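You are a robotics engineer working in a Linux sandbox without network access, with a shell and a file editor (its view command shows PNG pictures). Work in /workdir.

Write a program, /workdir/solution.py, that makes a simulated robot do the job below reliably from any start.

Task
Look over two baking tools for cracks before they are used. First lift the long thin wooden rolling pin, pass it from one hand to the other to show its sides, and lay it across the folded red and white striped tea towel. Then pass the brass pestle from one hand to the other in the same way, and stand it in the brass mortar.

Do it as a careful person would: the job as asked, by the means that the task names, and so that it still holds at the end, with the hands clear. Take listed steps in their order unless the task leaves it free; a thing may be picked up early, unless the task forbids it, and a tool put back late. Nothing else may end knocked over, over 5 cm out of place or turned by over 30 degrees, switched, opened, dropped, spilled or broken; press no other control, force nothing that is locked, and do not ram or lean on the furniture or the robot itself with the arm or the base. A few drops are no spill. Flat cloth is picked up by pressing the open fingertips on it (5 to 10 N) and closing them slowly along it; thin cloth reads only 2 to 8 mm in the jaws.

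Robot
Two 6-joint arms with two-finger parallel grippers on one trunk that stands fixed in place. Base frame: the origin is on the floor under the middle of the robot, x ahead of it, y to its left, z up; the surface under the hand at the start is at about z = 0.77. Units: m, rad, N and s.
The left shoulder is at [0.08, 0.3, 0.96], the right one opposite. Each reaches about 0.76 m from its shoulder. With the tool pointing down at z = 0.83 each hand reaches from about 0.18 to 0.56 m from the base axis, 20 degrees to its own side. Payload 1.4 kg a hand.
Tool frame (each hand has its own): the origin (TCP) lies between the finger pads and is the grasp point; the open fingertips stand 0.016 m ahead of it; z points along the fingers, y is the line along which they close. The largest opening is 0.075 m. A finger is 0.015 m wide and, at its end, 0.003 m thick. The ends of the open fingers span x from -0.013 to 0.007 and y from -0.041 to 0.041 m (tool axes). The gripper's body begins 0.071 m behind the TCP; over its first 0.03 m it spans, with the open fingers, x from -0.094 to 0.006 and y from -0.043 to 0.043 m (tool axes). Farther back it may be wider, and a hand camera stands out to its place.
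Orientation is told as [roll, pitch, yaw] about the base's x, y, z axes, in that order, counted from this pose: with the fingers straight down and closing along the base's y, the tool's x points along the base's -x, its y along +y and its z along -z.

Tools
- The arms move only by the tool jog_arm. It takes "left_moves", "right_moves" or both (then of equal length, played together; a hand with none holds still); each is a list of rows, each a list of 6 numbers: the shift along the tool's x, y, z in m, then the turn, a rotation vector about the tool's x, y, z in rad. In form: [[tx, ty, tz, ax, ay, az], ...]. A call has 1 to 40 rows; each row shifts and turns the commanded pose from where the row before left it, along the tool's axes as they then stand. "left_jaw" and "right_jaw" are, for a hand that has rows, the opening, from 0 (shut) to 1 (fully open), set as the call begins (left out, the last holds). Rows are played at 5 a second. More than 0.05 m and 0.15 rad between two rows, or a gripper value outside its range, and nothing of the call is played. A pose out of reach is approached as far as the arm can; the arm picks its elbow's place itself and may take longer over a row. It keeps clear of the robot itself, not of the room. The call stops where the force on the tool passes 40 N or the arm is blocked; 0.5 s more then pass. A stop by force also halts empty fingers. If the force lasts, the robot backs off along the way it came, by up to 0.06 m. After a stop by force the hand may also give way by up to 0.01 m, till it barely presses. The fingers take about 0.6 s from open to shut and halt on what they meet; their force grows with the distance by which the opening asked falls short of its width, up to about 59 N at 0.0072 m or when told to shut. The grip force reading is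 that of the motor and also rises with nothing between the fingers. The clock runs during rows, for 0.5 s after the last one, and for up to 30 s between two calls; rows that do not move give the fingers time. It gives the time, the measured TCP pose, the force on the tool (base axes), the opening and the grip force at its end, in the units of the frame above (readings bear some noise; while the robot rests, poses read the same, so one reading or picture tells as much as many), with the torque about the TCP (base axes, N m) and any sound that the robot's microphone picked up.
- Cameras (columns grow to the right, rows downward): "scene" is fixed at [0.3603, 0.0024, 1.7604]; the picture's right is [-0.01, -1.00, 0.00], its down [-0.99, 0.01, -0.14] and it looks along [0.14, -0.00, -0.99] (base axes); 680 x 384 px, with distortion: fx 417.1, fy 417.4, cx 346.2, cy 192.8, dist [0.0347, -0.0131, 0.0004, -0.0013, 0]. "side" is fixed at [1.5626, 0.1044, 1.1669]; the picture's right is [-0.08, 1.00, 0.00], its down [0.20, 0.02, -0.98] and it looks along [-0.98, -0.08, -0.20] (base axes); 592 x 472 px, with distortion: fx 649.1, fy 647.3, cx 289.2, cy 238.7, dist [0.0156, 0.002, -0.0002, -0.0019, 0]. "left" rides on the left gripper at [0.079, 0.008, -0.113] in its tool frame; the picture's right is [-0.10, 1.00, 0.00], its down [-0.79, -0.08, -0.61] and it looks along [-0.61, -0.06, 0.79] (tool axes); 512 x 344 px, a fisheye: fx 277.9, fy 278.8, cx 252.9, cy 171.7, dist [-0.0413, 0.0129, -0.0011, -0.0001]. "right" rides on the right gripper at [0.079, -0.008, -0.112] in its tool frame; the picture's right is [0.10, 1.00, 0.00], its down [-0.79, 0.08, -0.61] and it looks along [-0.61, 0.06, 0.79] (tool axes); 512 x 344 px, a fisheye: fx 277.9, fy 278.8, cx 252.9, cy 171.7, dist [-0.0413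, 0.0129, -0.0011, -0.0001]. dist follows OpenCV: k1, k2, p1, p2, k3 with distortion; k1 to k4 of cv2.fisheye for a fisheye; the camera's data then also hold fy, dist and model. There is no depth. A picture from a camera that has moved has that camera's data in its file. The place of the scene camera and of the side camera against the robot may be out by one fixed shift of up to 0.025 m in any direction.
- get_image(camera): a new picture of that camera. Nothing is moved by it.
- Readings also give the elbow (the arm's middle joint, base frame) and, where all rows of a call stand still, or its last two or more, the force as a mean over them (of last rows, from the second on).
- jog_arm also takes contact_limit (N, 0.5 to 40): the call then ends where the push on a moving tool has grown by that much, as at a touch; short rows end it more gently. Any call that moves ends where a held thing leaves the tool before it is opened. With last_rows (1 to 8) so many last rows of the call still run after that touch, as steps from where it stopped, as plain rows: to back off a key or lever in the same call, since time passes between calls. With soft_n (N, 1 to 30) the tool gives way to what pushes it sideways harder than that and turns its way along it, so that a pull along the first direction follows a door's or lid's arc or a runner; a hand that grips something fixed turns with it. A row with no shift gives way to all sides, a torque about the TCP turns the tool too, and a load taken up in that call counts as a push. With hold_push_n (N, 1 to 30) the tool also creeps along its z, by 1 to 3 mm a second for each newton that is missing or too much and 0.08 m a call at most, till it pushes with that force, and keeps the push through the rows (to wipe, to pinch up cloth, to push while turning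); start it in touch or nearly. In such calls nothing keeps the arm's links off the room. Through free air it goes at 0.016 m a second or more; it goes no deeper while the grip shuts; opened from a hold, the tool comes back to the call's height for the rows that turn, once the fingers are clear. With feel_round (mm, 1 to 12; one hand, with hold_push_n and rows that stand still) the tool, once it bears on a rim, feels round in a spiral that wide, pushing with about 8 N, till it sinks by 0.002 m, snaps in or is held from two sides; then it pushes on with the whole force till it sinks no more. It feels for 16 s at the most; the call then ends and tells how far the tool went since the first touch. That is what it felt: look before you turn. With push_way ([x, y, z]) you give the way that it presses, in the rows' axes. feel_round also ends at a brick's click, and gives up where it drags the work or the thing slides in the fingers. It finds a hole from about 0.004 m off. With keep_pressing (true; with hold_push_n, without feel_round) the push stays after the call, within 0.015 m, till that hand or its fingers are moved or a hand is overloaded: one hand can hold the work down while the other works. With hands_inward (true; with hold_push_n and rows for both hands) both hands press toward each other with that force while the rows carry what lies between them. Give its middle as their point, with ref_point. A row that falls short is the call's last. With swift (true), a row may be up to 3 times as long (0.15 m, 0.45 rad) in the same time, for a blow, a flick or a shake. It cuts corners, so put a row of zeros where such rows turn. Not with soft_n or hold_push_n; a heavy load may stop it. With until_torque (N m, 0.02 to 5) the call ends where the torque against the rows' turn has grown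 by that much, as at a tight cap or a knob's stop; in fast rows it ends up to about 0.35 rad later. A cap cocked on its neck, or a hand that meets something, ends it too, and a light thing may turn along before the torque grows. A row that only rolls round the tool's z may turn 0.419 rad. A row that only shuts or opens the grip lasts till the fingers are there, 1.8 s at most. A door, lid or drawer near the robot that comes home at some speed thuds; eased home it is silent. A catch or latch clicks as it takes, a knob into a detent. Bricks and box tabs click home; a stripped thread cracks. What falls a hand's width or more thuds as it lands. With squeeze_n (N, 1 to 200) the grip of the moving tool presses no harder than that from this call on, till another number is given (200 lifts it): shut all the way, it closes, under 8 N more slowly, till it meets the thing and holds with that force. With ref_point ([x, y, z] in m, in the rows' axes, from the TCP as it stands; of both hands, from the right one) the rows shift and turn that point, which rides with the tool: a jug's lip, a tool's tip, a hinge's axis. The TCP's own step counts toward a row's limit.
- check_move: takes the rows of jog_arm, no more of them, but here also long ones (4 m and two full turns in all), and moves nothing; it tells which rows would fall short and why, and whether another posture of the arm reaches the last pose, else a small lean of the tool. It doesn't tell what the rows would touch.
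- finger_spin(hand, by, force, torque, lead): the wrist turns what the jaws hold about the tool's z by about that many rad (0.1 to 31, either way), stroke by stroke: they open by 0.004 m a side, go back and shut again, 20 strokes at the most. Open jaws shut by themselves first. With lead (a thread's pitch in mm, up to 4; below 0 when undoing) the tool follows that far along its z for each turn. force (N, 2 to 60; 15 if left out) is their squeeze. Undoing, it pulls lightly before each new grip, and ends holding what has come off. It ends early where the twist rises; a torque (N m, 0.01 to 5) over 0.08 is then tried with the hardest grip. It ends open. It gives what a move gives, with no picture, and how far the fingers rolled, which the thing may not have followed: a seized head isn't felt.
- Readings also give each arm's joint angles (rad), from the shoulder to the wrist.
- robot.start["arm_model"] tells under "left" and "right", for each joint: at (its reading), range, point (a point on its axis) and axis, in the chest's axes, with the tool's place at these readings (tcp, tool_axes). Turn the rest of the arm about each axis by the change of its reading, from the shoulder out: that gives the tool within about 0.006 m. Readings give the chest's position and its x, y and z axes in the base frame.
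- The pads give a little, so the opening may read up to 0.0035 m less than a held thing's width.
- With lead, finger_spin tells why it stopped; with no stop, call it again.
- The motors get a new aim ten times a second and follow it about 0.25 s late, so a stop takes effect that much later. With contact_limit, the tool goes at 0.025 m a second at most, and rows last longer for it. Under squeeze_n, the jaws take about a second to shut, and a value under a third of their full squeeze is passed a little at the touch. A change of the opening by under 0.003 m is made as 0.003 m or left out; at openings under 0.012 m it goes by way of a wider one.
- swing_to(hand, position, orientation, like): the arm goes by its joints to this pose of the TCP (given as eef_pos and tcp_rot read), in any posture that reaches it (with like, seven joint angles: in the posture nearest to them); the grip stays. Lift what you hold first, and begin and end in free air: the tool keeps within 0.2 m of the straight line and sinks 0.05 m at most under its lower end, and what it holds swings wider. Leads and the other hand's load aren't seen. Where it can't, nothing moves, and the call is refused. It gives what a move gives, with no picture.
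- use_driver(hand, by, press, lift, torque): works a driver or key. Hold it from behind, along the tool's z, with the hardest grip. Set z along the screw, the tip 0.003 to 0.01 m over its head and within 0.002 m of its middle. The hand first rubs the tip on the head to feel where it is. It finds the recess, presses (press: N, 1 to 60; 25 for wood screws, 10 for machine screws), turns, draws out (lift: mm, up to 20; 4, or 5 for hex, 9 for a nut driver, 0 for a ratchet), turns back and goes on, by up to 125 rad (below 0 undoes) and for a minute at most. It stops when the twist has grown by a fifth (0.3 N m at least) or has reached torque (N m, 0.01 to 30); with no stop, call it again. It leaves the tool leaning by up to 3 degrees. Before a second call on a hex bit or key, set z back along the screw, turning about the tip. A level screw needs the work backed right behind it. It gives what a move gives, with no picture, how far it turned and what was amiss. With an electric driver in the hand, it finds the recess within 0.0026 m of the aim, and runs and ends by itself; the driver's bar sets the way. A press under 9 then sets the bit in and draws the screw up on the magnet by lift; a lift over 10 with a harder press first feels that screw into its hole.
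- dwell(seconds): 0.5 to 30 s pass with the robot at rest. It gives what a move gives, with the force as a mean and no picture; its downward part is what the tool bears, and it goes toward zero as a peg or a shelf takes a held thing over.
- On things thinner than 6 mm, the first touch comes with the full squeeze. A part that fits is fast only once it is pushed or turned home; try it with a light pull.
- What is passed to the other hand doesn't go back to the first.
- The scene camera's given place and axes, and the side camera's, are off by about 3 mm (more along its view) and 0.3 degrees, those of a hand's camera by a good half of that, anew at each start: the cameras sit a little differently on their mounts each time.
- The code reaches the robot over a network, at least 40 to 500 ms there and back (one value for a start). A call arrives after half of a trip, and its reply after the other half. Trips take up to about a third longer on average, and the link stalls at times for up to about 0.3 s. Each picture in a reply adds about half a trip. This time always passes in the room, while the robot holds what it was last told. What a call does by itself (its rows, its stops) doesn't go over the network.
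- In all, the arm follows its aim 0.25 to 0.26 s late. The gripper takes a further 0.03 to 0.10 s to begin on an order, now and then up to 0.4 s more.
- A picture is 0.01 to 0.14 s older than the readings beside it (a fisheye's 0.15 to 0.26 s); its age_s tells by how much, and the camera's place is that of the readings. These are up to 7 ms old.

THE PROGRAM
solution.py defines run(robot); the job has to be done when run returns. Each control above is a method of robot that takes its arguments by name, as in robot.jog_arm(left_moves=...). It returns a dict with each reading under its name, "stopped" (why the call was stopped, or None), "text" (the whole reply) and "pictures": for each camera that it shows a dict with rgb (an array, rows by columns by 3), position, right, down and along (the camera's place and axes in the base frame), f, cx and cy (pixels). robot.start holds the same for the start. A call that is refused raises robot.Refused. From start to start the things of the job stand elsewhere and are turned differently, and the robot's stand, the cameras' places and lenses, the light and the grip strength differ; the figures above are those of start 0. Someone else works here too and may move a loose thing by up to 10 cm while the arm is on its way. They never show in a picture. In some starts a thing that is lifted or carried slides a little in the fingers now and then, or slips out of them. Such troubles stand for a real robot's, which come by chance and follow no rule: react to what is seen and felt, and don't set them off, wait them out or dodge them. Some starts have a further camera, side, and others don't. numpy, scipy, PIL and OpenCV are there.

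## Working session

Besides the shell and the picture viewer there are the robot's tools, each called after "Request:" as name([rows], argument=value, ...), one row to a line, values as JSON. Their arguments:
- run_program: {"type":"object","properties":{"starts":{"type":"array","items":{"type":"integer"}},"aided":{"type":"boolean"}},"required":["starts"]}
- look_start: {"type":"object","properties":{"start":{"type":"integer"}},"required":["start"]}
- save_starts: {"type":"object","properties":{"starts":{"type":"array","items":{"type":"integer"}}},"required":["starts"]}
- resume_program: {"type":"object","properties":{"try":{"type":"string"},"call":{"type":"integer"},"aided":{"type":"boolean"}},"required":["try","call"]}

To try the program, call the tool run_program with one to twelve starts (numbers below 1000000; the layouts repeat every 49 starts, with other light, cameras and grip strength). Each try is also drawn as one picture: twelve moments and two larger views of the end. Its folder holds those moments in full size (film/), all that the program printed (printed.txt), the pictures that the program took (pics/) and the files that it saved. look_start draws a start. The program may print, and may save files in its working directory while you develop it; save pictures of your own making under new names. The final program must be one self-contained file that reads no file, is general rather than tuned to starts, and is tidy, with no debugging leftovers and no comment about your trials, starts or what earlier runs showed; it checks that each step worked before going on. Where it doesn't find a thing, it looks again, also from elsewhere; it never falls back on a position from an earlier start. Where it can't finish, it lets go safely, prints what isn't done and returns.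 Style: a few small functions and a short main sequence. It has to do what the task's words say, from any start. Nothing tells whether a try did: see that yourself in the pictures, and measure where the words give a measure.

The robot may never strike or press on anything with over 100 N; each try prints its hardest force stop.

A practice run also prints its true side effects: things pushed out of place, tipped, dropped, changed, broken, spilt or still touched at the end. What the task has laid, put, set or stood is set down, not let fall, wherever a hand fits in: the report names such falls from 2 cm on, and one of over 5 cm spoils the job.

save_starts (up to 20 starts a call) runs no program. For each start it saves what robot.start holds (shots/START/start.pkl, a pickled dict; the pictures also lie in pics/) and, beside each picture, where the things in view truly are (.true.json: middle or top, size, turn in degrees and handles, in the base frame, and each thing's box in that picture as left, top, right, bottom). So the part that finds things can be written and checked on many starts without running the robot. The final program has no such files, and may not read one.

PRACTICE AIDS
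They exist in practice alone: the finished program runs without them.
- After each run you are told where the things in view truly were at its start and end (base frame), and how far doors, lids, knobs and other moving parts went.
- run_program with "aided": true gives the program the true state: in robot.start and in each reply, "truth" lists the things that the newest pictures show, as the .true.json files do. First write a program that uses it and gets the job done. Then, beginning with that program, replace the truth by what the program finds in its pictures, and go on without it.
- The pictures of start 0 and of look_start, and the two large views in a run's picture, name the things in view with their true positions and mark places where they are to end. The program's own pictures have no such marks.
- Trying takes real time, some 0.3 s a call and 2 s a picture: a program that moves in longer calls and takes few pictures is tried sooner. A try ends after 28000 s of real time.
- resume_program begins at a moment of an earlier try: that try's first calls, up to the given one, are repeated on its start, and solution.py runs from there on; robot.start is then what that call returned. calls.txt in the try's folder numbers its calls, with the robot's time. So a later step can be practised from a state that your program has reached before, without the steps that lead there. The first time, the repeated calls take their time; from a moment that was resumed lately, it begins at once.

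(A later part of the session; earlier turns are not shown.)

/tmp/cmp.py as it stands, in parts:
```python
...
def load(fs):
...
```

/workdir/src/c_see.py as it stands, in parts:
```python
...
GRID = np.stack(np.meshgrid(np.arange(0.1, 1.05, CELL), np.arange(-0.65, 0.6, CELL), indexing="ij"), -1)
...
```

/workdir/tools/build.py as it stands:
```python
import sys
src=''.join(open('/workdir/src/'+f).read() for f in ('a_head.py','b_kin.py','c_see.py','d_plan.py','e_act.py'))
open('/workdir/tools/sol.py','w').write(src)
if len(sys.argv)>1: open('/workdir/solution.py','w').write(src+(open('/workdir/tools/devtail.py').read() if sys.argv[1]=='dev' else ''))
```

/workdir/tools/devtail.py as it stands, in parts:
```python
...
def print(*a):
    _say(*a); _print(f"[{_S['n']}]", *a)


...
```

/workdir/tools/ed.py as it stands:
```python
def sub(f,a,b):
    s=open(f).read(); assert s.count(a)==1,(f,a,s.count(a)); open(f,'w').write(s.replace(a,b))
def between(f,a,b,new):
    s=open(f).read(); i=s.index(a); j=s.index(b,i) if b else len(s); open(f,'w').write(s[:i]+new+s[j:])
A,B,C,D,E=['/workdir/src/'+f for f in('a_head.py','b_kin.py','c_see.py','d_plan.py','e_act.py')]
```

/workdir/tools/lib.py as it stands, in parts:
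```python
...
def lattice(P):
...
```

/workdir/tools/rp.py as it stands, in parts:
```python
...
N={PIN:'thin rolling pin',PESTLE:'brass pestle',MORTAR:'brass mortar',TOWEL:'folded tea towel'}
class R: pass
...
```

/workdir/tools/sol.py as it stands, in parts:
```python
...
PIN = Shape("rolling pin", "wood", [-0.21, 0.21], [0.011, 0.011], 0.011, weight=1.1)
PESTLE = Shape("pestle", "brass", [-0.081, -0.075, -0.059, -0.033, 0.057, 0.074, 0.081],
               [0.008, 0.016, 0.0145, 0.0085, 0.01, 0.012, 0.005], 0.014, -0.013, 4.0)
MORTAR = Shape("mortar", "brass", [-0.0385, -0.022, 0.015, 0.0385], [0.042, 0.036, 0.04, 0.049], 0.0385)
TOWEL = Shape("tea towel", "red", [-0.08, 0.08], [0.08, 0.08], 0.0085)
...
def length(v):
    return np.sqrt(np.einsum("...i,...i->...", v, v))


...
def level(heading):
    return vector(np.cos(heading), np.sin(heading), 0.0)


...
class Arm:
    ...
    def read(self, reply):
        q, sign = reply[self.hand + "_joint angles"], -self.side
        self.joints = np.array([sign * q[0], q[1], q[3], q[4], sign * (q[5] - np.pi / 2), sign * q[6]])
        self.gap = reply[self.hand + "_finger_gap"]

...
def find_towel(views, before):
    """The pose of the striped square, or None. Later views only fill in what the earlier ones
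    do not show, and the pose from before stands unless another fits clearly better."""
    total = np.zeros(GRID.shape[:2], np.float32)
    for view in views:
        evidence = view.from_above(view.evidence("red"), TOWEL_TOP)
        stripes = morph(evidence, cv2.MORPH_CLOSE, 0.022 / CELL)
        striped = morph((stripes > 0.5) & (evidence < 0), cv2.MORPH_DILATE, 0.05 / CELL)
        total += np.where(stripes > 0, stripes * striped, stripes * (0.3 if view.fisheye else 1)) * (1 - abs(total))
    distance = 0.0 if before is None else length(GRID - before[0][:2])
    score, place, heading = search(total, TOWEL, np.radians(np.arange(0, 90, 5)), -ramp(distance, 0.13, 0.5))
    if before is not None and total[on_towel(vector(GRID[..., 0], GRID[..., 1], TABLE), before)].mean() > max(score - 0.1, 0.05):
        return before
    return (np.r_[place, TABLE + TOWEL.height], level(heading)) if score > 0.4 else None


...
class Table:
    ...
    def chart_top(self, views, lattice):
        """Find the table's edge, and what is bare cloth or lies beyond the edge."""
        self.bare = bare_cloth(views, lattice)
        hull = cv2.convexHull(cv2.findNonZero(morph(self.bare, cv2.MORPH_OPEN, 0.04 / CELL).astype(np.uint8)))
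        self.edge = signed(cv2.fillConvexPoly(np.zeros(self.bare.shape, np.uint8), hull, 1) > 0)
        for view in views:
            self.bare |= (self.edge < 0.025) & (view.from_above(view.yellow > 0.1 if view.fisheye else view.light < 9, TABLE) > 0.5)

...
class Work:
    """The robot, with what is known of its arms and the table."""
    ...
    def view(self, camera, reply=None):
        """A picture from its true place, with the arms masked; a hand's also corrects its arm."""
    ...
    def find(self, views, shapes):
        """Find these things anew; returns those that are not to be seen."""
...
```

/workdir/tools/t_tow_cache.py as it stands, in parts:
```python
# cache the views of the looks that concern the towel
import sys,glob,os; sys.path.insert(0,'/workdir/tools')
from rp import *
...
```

```bash
cd /workdir && export OMP_NUM_THREADS=1 && cat > tools/t_tow.py <<'E'
import sys,glob,pickle; sys.path.insert(0,'/workdir/tools')
src=open('/workdir/tools/sol.py').read()
for a,b in zip(sys.argv[1::2],sys.argv[2::2]):
    assert a in src,a; src=src.replace(a,b)
import types; sol=types.ModuleType('sol'); sys.modules['sol']=sol; exec(src,sol.__dict__)
from sol import *
np.set_printoptions(precision=0,suppress=True)
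rng=np.random.default_rng(0); res={}; bad=[]
for f in sorted(glob.glob('/tmp/tow/*.pkl')):
    first=None
    for run,n,kind,views,c,tw in pickle.load(open(f,'rb')):
        for v in views: v.red,v.yellow,v.light=[x.astype(np.float32) for x in (v.red,v.yellow,v.light)]
        err=lambda p: 999 if p is None else length((p[0]-c)[:2])*1000
        if kind=='first': first=find_towel(views,None); cases=[(kind,first)]
        elif first is None or err(first)>30: continue
        else:
            cases=[(kind,find_towel(views,first))]
            if kind=='held': cases.append(('moved',find_towel(views,(first[0]+rng.uniform(.04,.1)*level(rng.uniform(0,7)),first[1]))))
        for k,p in cases:
            res.setdefault(k,[]).append(err(p))
            if err(p)>25 and k!='moved' or 30<err(p)<999: bad.append(f"{run}:{n}{k[0]}{err(p):.0f}")
print(sys.argv[1:])
for k,e in res.items(): e=np.array(e); print('  ',k,len(e),'none',(e==999).sum(),np.percentile(e[e<999],[50,90,97,100]))
print('  ',*bad)
E
(python tools/t_tow.py; python tools/t_tow.py "0), 0.3, 0.6)" "0), 0.2, 0.4)") > /tmp/a.txt & (python tools/t_tow.py "0), 0.3, 0.6)" "0), 0.15, 0.3)";  python tools/t_tow.py "0), 0.3, 0.6)" "0), 0.25, 0.5)") > /tmp/b.txt; wait; cat /tmp/a.txt /tmp/b.txt
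```

```text
[]
   first 47 none 0 [ 5.  9. 14. 17.]
   held 62 none 2 [ 5. 12. 18. 21.]
   moved 62 none 10 [10. 17. 21. 21.]
   later 107 none 0 [ 5.  8. 13. 17.]
   021_start2942:31h999 021_start2942:35h999
['0), 0.3, 0.6)', '0), 0.2, 0.4)']
   first 47 none 0 [ 4.  6. 11. 13.]
   held 62 none 0 [ 5.  6.  9. 13.]
   moved 62 none 4 [ 8. 17. 20. 26.]
   later 107 none 0 [ 4.  6. 11. 13.]
  
['0), 0.3, 0.6)', '0), 0.15, 0.3)']
   first 47 none 0 [ 4.  6.  7. 10.]
   held 62 none 0 [ 4.  6.  7. 10.]
   moved 62 none 2 [ 8. 16. 19. 26.]
   later 107 none 0 [ 4.  6.  7. 10.]
  
['0), 0.3, 0.6)', '0), 0.25, 0.5)']
   first 47 none 0 [ 4.  7. 13. 15.]
   held 62 none 1 [ 5.  7. 15. 19.]
   moved 62 none 4 [ 9. 17. 19. 26.]
   later 107 none 0 [ 4.  7. 13. 15.]
   021_start2942:35h999
```

```bash
cd /workdir && export OMP_NUM_THREADS=1 && cat >> tools/t_tow.py <<'E'
maps=[]; _s=sol.search
def search(ev,*a):
    r=_s(ev,*a); maps.append((ev.copy(),r)); return r
sol.search=search; sc=[]
for f in sorted(glob.glob('/tmp/tow/*.pkl')):
    run,n,kind,views,c,tw=pickle.load(open(f,'rb'))[0]
    for v in views: v.red,v.yellow,v.light=[x.astype(np.float32) for x in (v.red,v.yellow,v.light)]
    find_towel(views,None); ev,r=maps[-1]
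    sc.append((r[0],_s(ev,TOWEL,np.radians(np.arange(0,90,10)),-1.0*(length(GRID-c[:2])<0.18))[0]))
sc=np.array(sc)*100; print('   true',np.sort(sc[:,0])[:5],'rival',np.sort(sc[:,1])[-5:])
E
(python tools/t_tow.py "0), 0.3, 0.6)" "0), 0.1, 0.25)"; python tools/t_tow.py) > /tmp/a.txt & (python tools/t_tow.py "0), 0.3, 0.6)" "0), 0.15, 0.3)") > /tmp/b.txt; wait; cat /tmp/a.txt /tmp/b.txt
```

```text
['0), 0.3, 0.6)', '0), 0.1, 0.25)']
   first 47 none 0 [4. 6. 6. 8.]
   held 62 none 0 [4. 6. 6. 8.]
   moved 62 none 2 [ 8. 17. 21. 26.]
   later 107 none 0 [4. 6. 6. 8.]
  
[]
   first 47 none 0 [ 5.  9. 14. 17.]
   held 62 none 2 [ 5. 12. 18. 21.]
   moved 62 none 10 [10. 17. 21. 21.]
   later 107 none 0 [ 5.  8. 13. 17.]
   021_start2942:31h999 021_start2942:35h999
['0), 0.3, 0.6)', '0), 0.15, 0.3)']
   first 47 none 0 [ 4.  6.  7. 10.]
   held 62 none 0 [ 4.  6.  7. 10.]
   moved 62 none 2 [ 8. 16. 19. 26.]
   later 107 none 0 [ 4.  6.  7. 10.]
  Traceback (most recent call last):
  File "/workdir/tools/t_tow.py", line 30, in <module>
    run,n,kind,views,c,tw=pickle.load(open(f,'rb'))[0]
                          ~~~~~~~~~~~~~~~~~~~~~~~~~^^^
IndexError: list index out of range
Traceback (most recent call last):
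  File "/workdir/tools/t_tow.py", line 30, in <module>
    run,n,kind,views,c,tw=pickle.load(open(f,'rb'))[0]
                          ~~~~~~~~~~~~~~~~~~~~~~~~~^^^
IndexError: list index out of range
Traceback (most recent call last):
  File "/workdir/tools/t_tow.py", line 30, in <module>
    run,n,kind,views,c,tw=pickle.load(open(f,'rb'))[0]
                          ~~~~~~~~~~~~~~~~~~~~~~~~~^^^
IndexError: list index out of range
```

```bash
cd /workdir && export OMP_NUM_THREADS=1 && rm /tmp/tow/021_start2950.pkl; (python tools/t_tow.py "0), 0.3, 0.6)" "0), 0.1, 0.25)"; python tools/t_tow.py) > /tmp/a.txt & (python tools/t_tow.py "0), 0.3, 0.6)" "0), 0.15, 0.3)") > /tmp/b.txt; wait; cat /tmp/a.txt /tmp/b.txt | grep "true\|\[.*'\|^\[\]"
```

```text
['0), 0.3, 0.6)', '0), 0.1, 0.25)']
   true [83. 85. 88. 88. 88.] rival [34. 34. 39. 41. 47.]
[]
   true [54. 54. 54. 59. 59.] rival [25. 27. 28. 39. 40.]
['0), 0.3, 0.6)', '0), 0.15, 0.3)']
   true [79. 79. 80. 83. 84.] rival [32. 32. 35. 40. 41.]
```

Request:
save_starts(starts=[5000,5001,5002,5003,5004,5005,5006,5007,5008,5009,5010,5011,5012,5013,5014,5015,5016,5017,5018,5019])

```text
shots/5000: start.pkl, pics/000_scene.true.json, pics/000_right.true.json, pics/000_left.true.json, pics/000_side.true.json
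shots/5001: start.pkl, pics/000_scene.true.json, pics/000_right.true.json, pics/000_left.true.json, pics/000_side.true.json
shots/5002: start.pkl, pics/000_scene.true.json, pics/000_right.true.json, pics/000_left.true.json, pics/000_side.true.json
shots/5003: start.pkl, pics/000_scene.true.json, pics/000_right.true.json, pics/000_left.true.json, pics/000_side.true.json
shots/5004: start.pkl, pics/000_scene.true.json, pics/000_right.true.json, pics/000_left.true.json, pics/000_side.true.json
shots/5005: start.pkl, pics/000_scene.true.json, pics/000_right.true.json, pics/000_left.true.json, pics/000_side.true.json
shots/5006: start.pkl, pics/000_scene.true.json, pics/000_right.true.json, pics/000_left.true.json, pics/000_side.true.json
shots/5007: start.pkl, pics/000_scene.true.json, pics/000_right.true.json, pics/000_left.true.json, pics/000_side.true.json
shots/5008: start.pkl, pics/000_scene.true.json, pics/000_right.true.json, pics/000_left.true.json, pics/000_side.true.json
shots/5009: start.pkl, pics/000_scene.true.json, pics/000_right.true.json, pics/000_left.true.json, pics/000_side.true.json
shots/5010: start.pkl, pics/000_scene.true.json, pics/000_right.true.json, pics/000_left.true.json, pics/000_side.true.json
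shots/5011: start.pkl, pics/000_scene.true.json, pics/000_right.true.json, pics/000_left.true.json, pics/000_side.true.json
shots/5012: start.pkl, pics/000_scene.true.json, pics/000_right.true.json, pics/000_left.true.json, pics/000_side.true.json
shots/5013: start.pkl, pics/000_scene.true.json, pics/000_right.true.json, pics/000_left.true.json, pics/000_side.true.json
shots/5014: start.pkl, pics/000_scene.true.json, pics/000_right.true.json, pics/000_left.true.json, pics/000_side.true.json
shots/5015: start.pkl, pics/000_scene.true.json, pics/000_right.true.json, pics/000_left.true.json, pics/000_side.true.json
shots/5016: start.pkl, pics/000_scene.true.json, pics/000_right.true.json, pics/000_left.true.json, pics/000_side.true.json
shots/5017: start.pkl, pics/000_scene.true.json, pics/000_right.true.json, pics/000_left.true.json, pics/000_side.true.json
shots/5018: start.pkl, pics/000_scene.true.json, pics/000_right.true.json, pics/000_left.true.json, pics/000_side.true.json
shots/5019: start.pkl, pics/000_scene.true.json, pics/000_right.true.json, pics/000_left.true.json, pics/000_side.true.json
```

Request:
save_starts(starts=[5020,5021,5022,5023,5024,5025,5026,5027,5028,5029,5030,5031,5032,5033,5034,5035,5036,5037,5038,5039])

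```text
shots/5020: start.pkl, pics/000_scene.true.json, pics/000_right.true.json, pics/000_left.true.json, pics/000_side.true.json
shots/5021: start.pkl, pics/000_scene.true.json, pics/000_right.true.json, pics/000_left.true.json, pics/000_side.true.json
shots/5022: start.pkl, pics/000_scene.true.json, pics/000_right.true.json, pics/000_left.true.json, pics/000_side.true.json
shots/5023: start.pkl, pics/000_scene.true.json, pics/000_right.true.json, pics/000_left.true.json, pics/000_side.true.json
shots/5024: start.pkl, pics/000_scene.true.json, pics/000_right.true.json, pics/000_left.true.json, pics/000_side.true.json
shots/5025: start.pkl, pics/000_scene.true.json, pics/000_right.true.json, pics/000_left.true.json, pics/000_side.true.json
shots/5026: start.pkl, pics/000_scene.true.json, pics/000_right.true.json, pics/000_left.true.json, pics/000_side.true.json
shots/5027: start.pkl, pics/000_scene.true.json, pics/000_right.true.json, pics/000_left.true.json, pics/000_side.true.json
shots/5028: start.pkl, pics/000_scene.true.json, pics/000_right.true.json, pics/000_left.true.json, pics/000_side.true.json
shots/5029: start.pkl, pics/000_scene.true.json, pics/000_right.true.json, pics/000_left.true.json, pics/000_side.true.json
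shots/5030: start.pkl, pics/000_scene.true.json, pics/000_right.true.json, pics/000_left.true.json, pics/000_side.true.json
shots/5031: start.pkl, pics/000_scene.true.json, pics/000_right.true.json, pics/000_left.true.json, pics/000_side.true.json
shots/5032: start.pkl, pics/000_scene.true.json, pics/000_right.true.json, pics/000_left.true.json, pics/000_side.true.json
shots/5033: start.pkl, pics/000_scene.true.json, pics/000_right.true.json, pics/000_left.true.json, pics/000_side.true.json
shots/5034: start.pkl, pics/000_scene.true.json, pics/000_right.true.json, pics/000_left.true.json, pics/000_side.true.json
shots/5035: start.pkl, pics/000_scene.true.json, pics/000_right.true.json, pics/000_left.true.json, pics/000_side.true.json
shots/5036: start.pkl, pics/000_scene.true.json, pics/000_right.true.json, pics/000_left.true.json, pics/000_side.true.json
shots/5037: start.pkl, pics/000_scene.true.json, pics/000_right.true.json, pics/000_left.true.json, pics/000_side.true.json
shots/5038: start.pkl, pics/000_scene.true.json, pics/000_right.true.json, pics/000_left.true.json, pics/000_side.true.json
shots/5039: start.pkl, pics/000_scene.true.json, pics/000_right.true.json, pics/000_left.true.json, pics/000_side.true.json
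```

Request:
save_starts(starts=[5040,5041,5042,5043,5044,5045,5046,5047,5048,5049,5050,5051,5052,5053,5054,5055,5056,5057,5058,5059])

```text
shots/5040: start.pkl, pics/000_scene.true.json, pics/000_right.true.json, pics/000_left.true.json, pics/000_side.true.json
shots/5041: start.pkl, pics/000_scene.true.json, pics/000_right.true.json, pics/000_left.true.json, pics/000_side.true.json
shots/5042: start.pkl, pics/000_scene.true.json, pics/000_right.true.json, pics/000_left.true.json, pics/000_side.true.json
shots/5043: start.pkl, pics/000_scene.true.json, pics/000_right.true.json, pics/000_left.true.json, pics/000_side.true.json
shots/5044: start.pkl, pics/000_scene.true.json, pics/000_right.true.json, pics/000_left.true.json, pics/000_side.true.json
shots/5045: start.pkl, pics/000_scene.true.json, pics/000_right.true.json, pics/000_left.true.json, pics/000_side.true.json
shots/5046: start.pkl, pics/000_scene.true.json, pics/000_right.true.json, pics/000_left.true.json, pics/000_side.true.json
shots/5047: start.pkl, pics/000_scene.true.json, pics/000_right.true.json, pics/000_left.true.json, pics/000_side.true.json
shots/5048: start.pkl, pics/000_scene.true.json, pics/000_right.true.json, pics/000_left.true.json, pics/000_side.true.json
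shots/5049: start.pkl, pics/000_scene.true.json, pics/000_right.true.json, pics/000_left.true.json, pics/000_side.true.json
shots/5050: start.pkl, pics/000_scene.true.json, pics/000_right.true.json, pics/000_left.true.json, pics/000_side.true.json
shots/5051: start.pkl, pics/000_scene.true.json, pics/000_right.true.json, pics/000_left.true.json, pics/000_side.true.json
shots/5052: start.pkl, pics/000_scene.true.json, pics/000_right.true.json, pics/000_left.true.json, pics/000_side.true.json
shots/5053: start.pkl, pics/000_scene.true.json, pics/000_right.true.json, pics/000_left.true.json, pics/000_side.true.json
shots/5054: start.pkl, pics/000_scene.true.json, pics/000_right.true.json, pics/000_left.true.json, pics/000_side.true.json
shots/5055: start.pkl, pics/000_scene.true.json, pics/000_right.true.json, pics/000_left.true.json, pics/000_side.true.json
shots/5056: start.pkl, pics/000_scene.true.json, pics/000_right.true.json, pics/000_left.true.json, pics/000_side.true.json
shots/5057: start.pkl, pics/000_scene.true.json, pics/000_right.true.json, pics/000_left.true.json, pics/000_side.true.json
shots/5058: start.pkl, pics/000_scene.true.json, pics/000_right.true.json, pics/000_left.true.json, pics/000_side.true.json
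shots/5059: start.pkl, pics/000_scene.true.json, pics/000_right.true.json, pics/000_left.true.json, pics/000_side.true.json
```

```bash
cd /workdir && export OMP_NUM_THREADS=1 && PYTHONPATH=tools python - <<'E'
from ed import *
sub(C,"0), 0.3, 0.6)","0), 0.12, 0.27)")
sub(C,"if score > 0.4 else None","if score > 0.5 else None")
E
python tools/build.py; cat > tools/t_shots.py <<'E'
import sys,pickle,glob,json; sys.path.insert(0,'/workdir/tools')
from rp import *
import sol
fits=[]; _fit=sol.fit
def fit(*a):
    r=_fit(*a); fits.append(r); return r
sol.fit=fit
for n in sys.argv[1:]:
    st=pickle.load(open(f'/workdir/shots/{n}/start.pkl','rb')); t={}
    for f in glob.glob(f'/workdir/shots/{n}/pics/*.true.json'):
        d=json.load(open(f))
        for x in (d['things'] if isinstance(d,dict) else d): t[x['name']]=x
    r=R(); r.start=st; w=Work(r); views=[v for v in [w.view(c,st) for c in ('scene','left','right')] if v.anchored]
    w.table.chart_top(views,w.lattice); o=f"{n} v{len(views)} p{abs(w.lattice[0])*1000:.1f}"; ref=None; bad=False
    for s in (MORTAR,TOWEL,PIN,PESTLE):
        fits.clear(); miss=w.find(views,[s])
        if miss or N[s] not in t: o+=f" | {s.name[:3]} none"; bad=True; continue
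        p=w.table.poses[s]
        if ref is None: ref=(p[0]-t[N[s]]['centre'])*[1,1,0]; o+=f" ref{ref[:2]*1000}"
        e=length(p[0]-ref-t[N[s]]['centre'])*1000; m=max([f[1] for f in fits],default=9)
        o+=f" | {s.name[:3]} e{e:.0f} m{m:.2f}"; bad|=e>(14 if s is TOWEL else 7) or m<0.55
    print(o,'BAD'*int(bad),flush=True)
E
python tools/t_tow.py | head -7 & python tools/t_shots.py $(seq 5000 5029) > /tmp/a.txt; wait;  python tools/t_shots.py $(seq 5030 5044) > /tmp/b.txt & python tools/t_shots.py $(seq 5045 5059) > /tmp/c.txt; wait; cat /tmp/[abc].txt | wc -l; cat /tmp/[abc].txt | grep BAD
```

```text
[]
   first 47 none 0 [4. 6. 7. 8.]
   held 62 none 0 [4. 6. 7. 8.]
   moved 62 none 3 [ 8. 17. 19. 26.]
   later 107 none 0 [4. 6. 7. 8.]
  
   true [82. 83. 85. 86. 86.] rival [32. 33. 38. 41. 45.]
60
```

```bash
cd /workdir && export OMP_NUM_THREADS=1 && cat /tmp/[abc].txt | cut -c1-130 | awk 'NR%4==0'; python - <<'E'
import re,numpy as np
t=''.join(open(f'/tmp/{c}.txt').read() for c in 'abc')
for s in ('mor','rol','pes'):
    a=np.array(re.findall(s+r' e(\d+) m([\d.]+)',t),float); print(s,a[:,0].max(),np.sort(a[:,1])[:5])
r=np.array([[float(x) for x in m.split()] for m in re.findall(r'ref\[([^\]]*)\]',t)]); print(np.sort(np.hypot(*r.T))[-6:], np.sort(abs(r).max(1))[-6:])
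E
```

```text
5003 v3 p71.3 ref[13.3  4.8] | mor e0 m2.79 | tea e6 m9.00 | rol e3 m1.90 | pes e1 m1.51 
5007 v3 p70.5 ref[13.5  6.2] | mor e0 m2.49 | tea e3 m9.00 | rol e2 m1.80 | pes e2 m1.27 
5011 v3 p70.8 ref[ 4.4 17.8] | mor e0 m2.51 | tea e3 m9.00 | rol e1 m1.29 | pes e1 m1.83 
5015 v3 p70.4 ref[-7.2 25.3] | mor e0 m2.89 | tea e6 m9.00 | rol e2 m1.81 | pes e2 m1.92 
5019 v3 p70.7 ref[-10.9  12.1] | mor e1 m2.38 | tea e2 m9.00 | rol e2 m1.62 | pes e1 m1.86 
5023 v3 p70.3 ref[-2.4 11.2] | mor e0 m3.38 | tea e1 m9.00 | rol e2 m1.97 | pes e2 m1.27 
5027 v3 p70.6 ref[-8.5  5.3] | mor e0 m2.63 | tea e3 m9.00 | rol e3 m1.96 | pes e2 m1.47 
5031 v2 p70.4 ref[16.7  6.7] | mor e0 m2.21 | tea e3 m9.00 | rol e0 m1.47 | pes e1 m1.40 
5035 v2 p70.9 ref[10.2 16.4] | mor e0 m1.30 | tea e2 m9.00 | rol e1 m1.43 | pes e0 m1.27 
5039 v3 p70.6 ref[-8.5 12.2] | mor e0 m2.57 | tea e3 m9.00 | rol e1 m2.12 | pes e1 m1.51 
5043 v3 p70.6 ref[-9.9 23.1] | mor e0 m3.28 | tea e5 m9.00 | rol e1 m1.93 | pes e3 m1.45 
5047 v3 p70.3 ref[  0.2 -14.5] | mor e0 m2.87 | tea e3 m9.00 | rol e4 m1.62 | pes e3 m1.72 
5051 v3 p70.7 ref[-12.4  10.3] | mor e0 m2.25 | tea e7 m9.00 | rol e1 m1.67 | pes e2 m1.83 
5055 v3 p70.6 ref[10.8 -9.9] | mor e0 m2.64 | tea e7 m9.00 | rol e3 m1.98 | pes e3 m1.49 
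5059 v3 p70.9 ref[13.2 -9.3] | mor e0 m2.88 | tea e4 m9.00 | rol e2 m1.93 | pes e1 m1.53 
mor 1.0 [1.3  1.31 1.48 1.51 1.54]
rol 4.0 [1.28 1.29 1.38 1.4  1.42]
pes 4.0 [1.18 1.19 1.24 1.27 1.27]
[24.01103913 24.10995645 24.95515979 25.13205125 26.29543687 26.30456234] [22.4 22.8 23.1 23.3 24.  25.3]
```

```bash
cd /workdir && grep -h -H "Trouble" runs/0*/dev.txt | sed 's/runs\///; s/\/dev.txt//' | grep -v "019_start1518" | cut -c1-130 | tail -60
```

```text
013_start152:[218 440.7] Trouble: the tea towel is not to be seen
013_start305:[ 17  37.6] Trouble: the hands cannot meet at the rolling pin
013_start305:[ 22  46.9] Trouble: the place is out of the left hand's reach
013_start305:[ 26  51.4] Trouble: the hands cannot meet at the rolling pin
013_start305:[ 88 195.4] Trouble: the place is out of the left hand's reach
013_start305:[ 97 217.1] Trouble: the place is out of the left hand's reach
013_start305:[116 265.2] Trouble: the pestle slipped out of the left hand
013_start37:[ 53 114.8] Trouble: the pestle is no longer to be seen
013_start37:[ 61 132.9] Trouble: the pestle is no longer to be seen
013_start37:[ 69 151.7] Trouble: the pestle is no longer to be seen
013_start37:[ 77 170.0] Trouble: the pestle is no longer to be seen
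013_start37:[ 85 188.2] Trouble: the pestle is no longer to be seen
013_start37:[ 93 207.2] Trouble: the pestle is no longer to be seen
013_start37:[101 224.4] Trouble: the pestle is no longer to be seen
013_start37:[109 242.2] Trouble: the pestle is no longer to be seen
013_start37:[117 260.4] Trouble: the pestle is no longer to be seen
013_start37:[125 277.4] Trouble: the pestle is no longer to be seen
013_start37:[133 296.1] Trouble: the pestle is no longer to be seen
014_start547:[ 16  39.2] Trouble: the rolling pin slipped out of the left hand
014_start547:[ 60 139.7] Trouble: the place is out of the right hand's reach
014_start802:[ 17  43.2] Trouble: the rolling pin slipped out of the left hand
014_start802:[ 31  81.4] Trouble: the rolling pin slipped out of the left hand
014_start853:[ 14  37.0] Trouble: the rolling pin slipped out of the left hand
014_start853:[ 56 135.7] Trouble: the place is out of the right hand's reach
015_start853:[ 77 181.3] Trouble: the mortar is no longer where it was
016_start1006:[ 32  78.3] Trouble: the tea towel is no longer where it was
016_start1006:[ 79 186.0] Trouble: the mortar is no longer where it was
016_start1006:[ 89 209.3] Trouble: stopped in row 7 (right hand): the arm was blocked; the commanded pose is now the measured one
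016_start1006:[109 252.6] Trouble: stopped in row 15 (right hand): the arm was blocked; the commanded pose is now the measured one
016_start1006:[112 262.7] Trouble: stopped in row 5 (right hand): the arm was blocked; the commanded pose is now the measured one
016_start1057:[ 10  22.7] Trouble: the rolling pin is no longer where it was
016_start1057:[ 39 105.6] Trouble: the tea towel is no longer where it was
016_start1057:[ 63 162.2] Trouble: the pestle is no longer where it was
016_start1108:[ 32  79.6] Trouble: the tea towel is no longer where it was
016_start1108:[ 56 138.2] Trouble: the pestle is no longer where it was
016_start1108:[ 85 214.9] Trouble: the mortar is no longer where it was
016_start1159:[ 69 185.7] Trouble: the mortar is no longer where it was
016_start1210:[ 10  24.5] Trouble: the rolling pin is no longer where it was
016_start1210:[ 41 114.0] Trouble: the tea towel is no longer where it was
016_start1261:[ 10  24.6] Trouble: the rolling pin is no longer where it was
016_start1261:[ 41 108.7] Trouble: the tea towel is no longer where it was
016_start1261:[ 69 178.0] Trouble: the pestle is no longer where it was
016_start1312:[ 10  23.0] Trouble: the rolling pin is no longer where it was
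016_start1312:[ 78 209.3] Trouble: the mortar is no longer where it was
016_start955:[ 10  23.7] Trouble: the rolling pin is no longer where it was
016_start955:[ 39 108.1] Trouble: the tea towel is no longer where it was
016_start955:[ 64 172.7] Trouble: the pestle is no longer where it was
018_start61:[ 15  45.0] Trouble: the rolling pin slipped out of the left hand
018_start61:[ 29  81.2] Trouble: the rolling pin slipped out of the left hand
019_start1474:[ 10  23.9] Trouble: the rolling pin is no longer where it was
019_start1485:[ 12  30.2] Trouble: stopped in row 3 (left hand): the force on the tool passed its limit at 40 N (the readings are 
019_start1495:[ 14  34.4] Trouble: the rolling pin slipped out of the left hand
020_start1993:[ 26  64.2] Trouble: the right hand missed the rolling pin
020_start1993:[ 41  94.4] Trouble: the right hand missed the rolling pin
020_start1993:[ 86 199.8] Trouble: the left hand is held up
020_start1993:[ 99 228.2] Trouble: the left hand is held up
020_start1993:[112 258.2] Trouble: the left hand is held up
020_start2000:[ 15  37.9] Trouble: the rolling pin slipped out of the left hand
021_start2942:[ 31  79.2] Trouble: the tea towel is no longer where it was
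021_start2942:[ 47 112.9] Trouble: the tea towel is not to be seen
```

```bash
cd /workdir && export OMP_NUM_THREADS=1 && cat > tools/moves.py <<'E'
import sys,glob,pickle,numpy as np
for f in sorted(sum([glob.glob(f'/workdir/runs/{g}/log.pkl') for g in sys.argv[1:]],[])):
    log=pickle.load(open(f,'rb')); last={}; o=[]; touched=set()
    for e in log:
        for l in e.get('load',[]):
            if l: touched.add(l[0])
        t=e['reply'].get('truth') or []
        for x in (t['things'] if isinstance(t,dict) else t):
            c=np.array(x['centre']); n=x['name']
            if n in ('red pepper','garlic clove','tea glass') or any(k in n for k in touched) or 'egg' in n or 'pome' in n: continue
            if n in last and np.linalg.norm(c-last[n])>0.006: o.append(f"{n}@{e.get('n')} {np.linalg.norm(c-last[n])*1000:.0f}mm")
            last[n]=c
    if o: print(f.split('/')[-2],o[:8])
E
python tools/moves.py '01[3-9]*' '02*'
```

```text
013_start203 ['thin rolling pin@16 11mm']
013_start305 ['brass pestle@107 8mm', 'brass pestle@111 8mm', 'folded tea towel@116 27mm']
013_start356 ['brass pestle@61 7mm']
014_start904 ['thin rolling pin@13 8mm', 'brass pestle@13 7mm']
015_start853 ['brass mortar@50 60mm', 'brass mortar@51 6mm', 'brass mortar@52 10mm']
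016_start1210 ['thin rolling pin@22 7mm']
016_start1261 ['brass mortar@37 80mm', 'brass pestle@83 7mm']
020_start1518 ['thin rolling pin@14 6mm']
020_start2000 ['brass pestle@66 9mm']
021_start1993 ['brass pestle@55 8mm']
021_start2945 ['brass pestle@50 9mm']
```

```bash
cd /workdir && export OMP_NUM_THREADS=1 && python tools/build.py dev && cp -r src src_021
```

```text
(no output)
```

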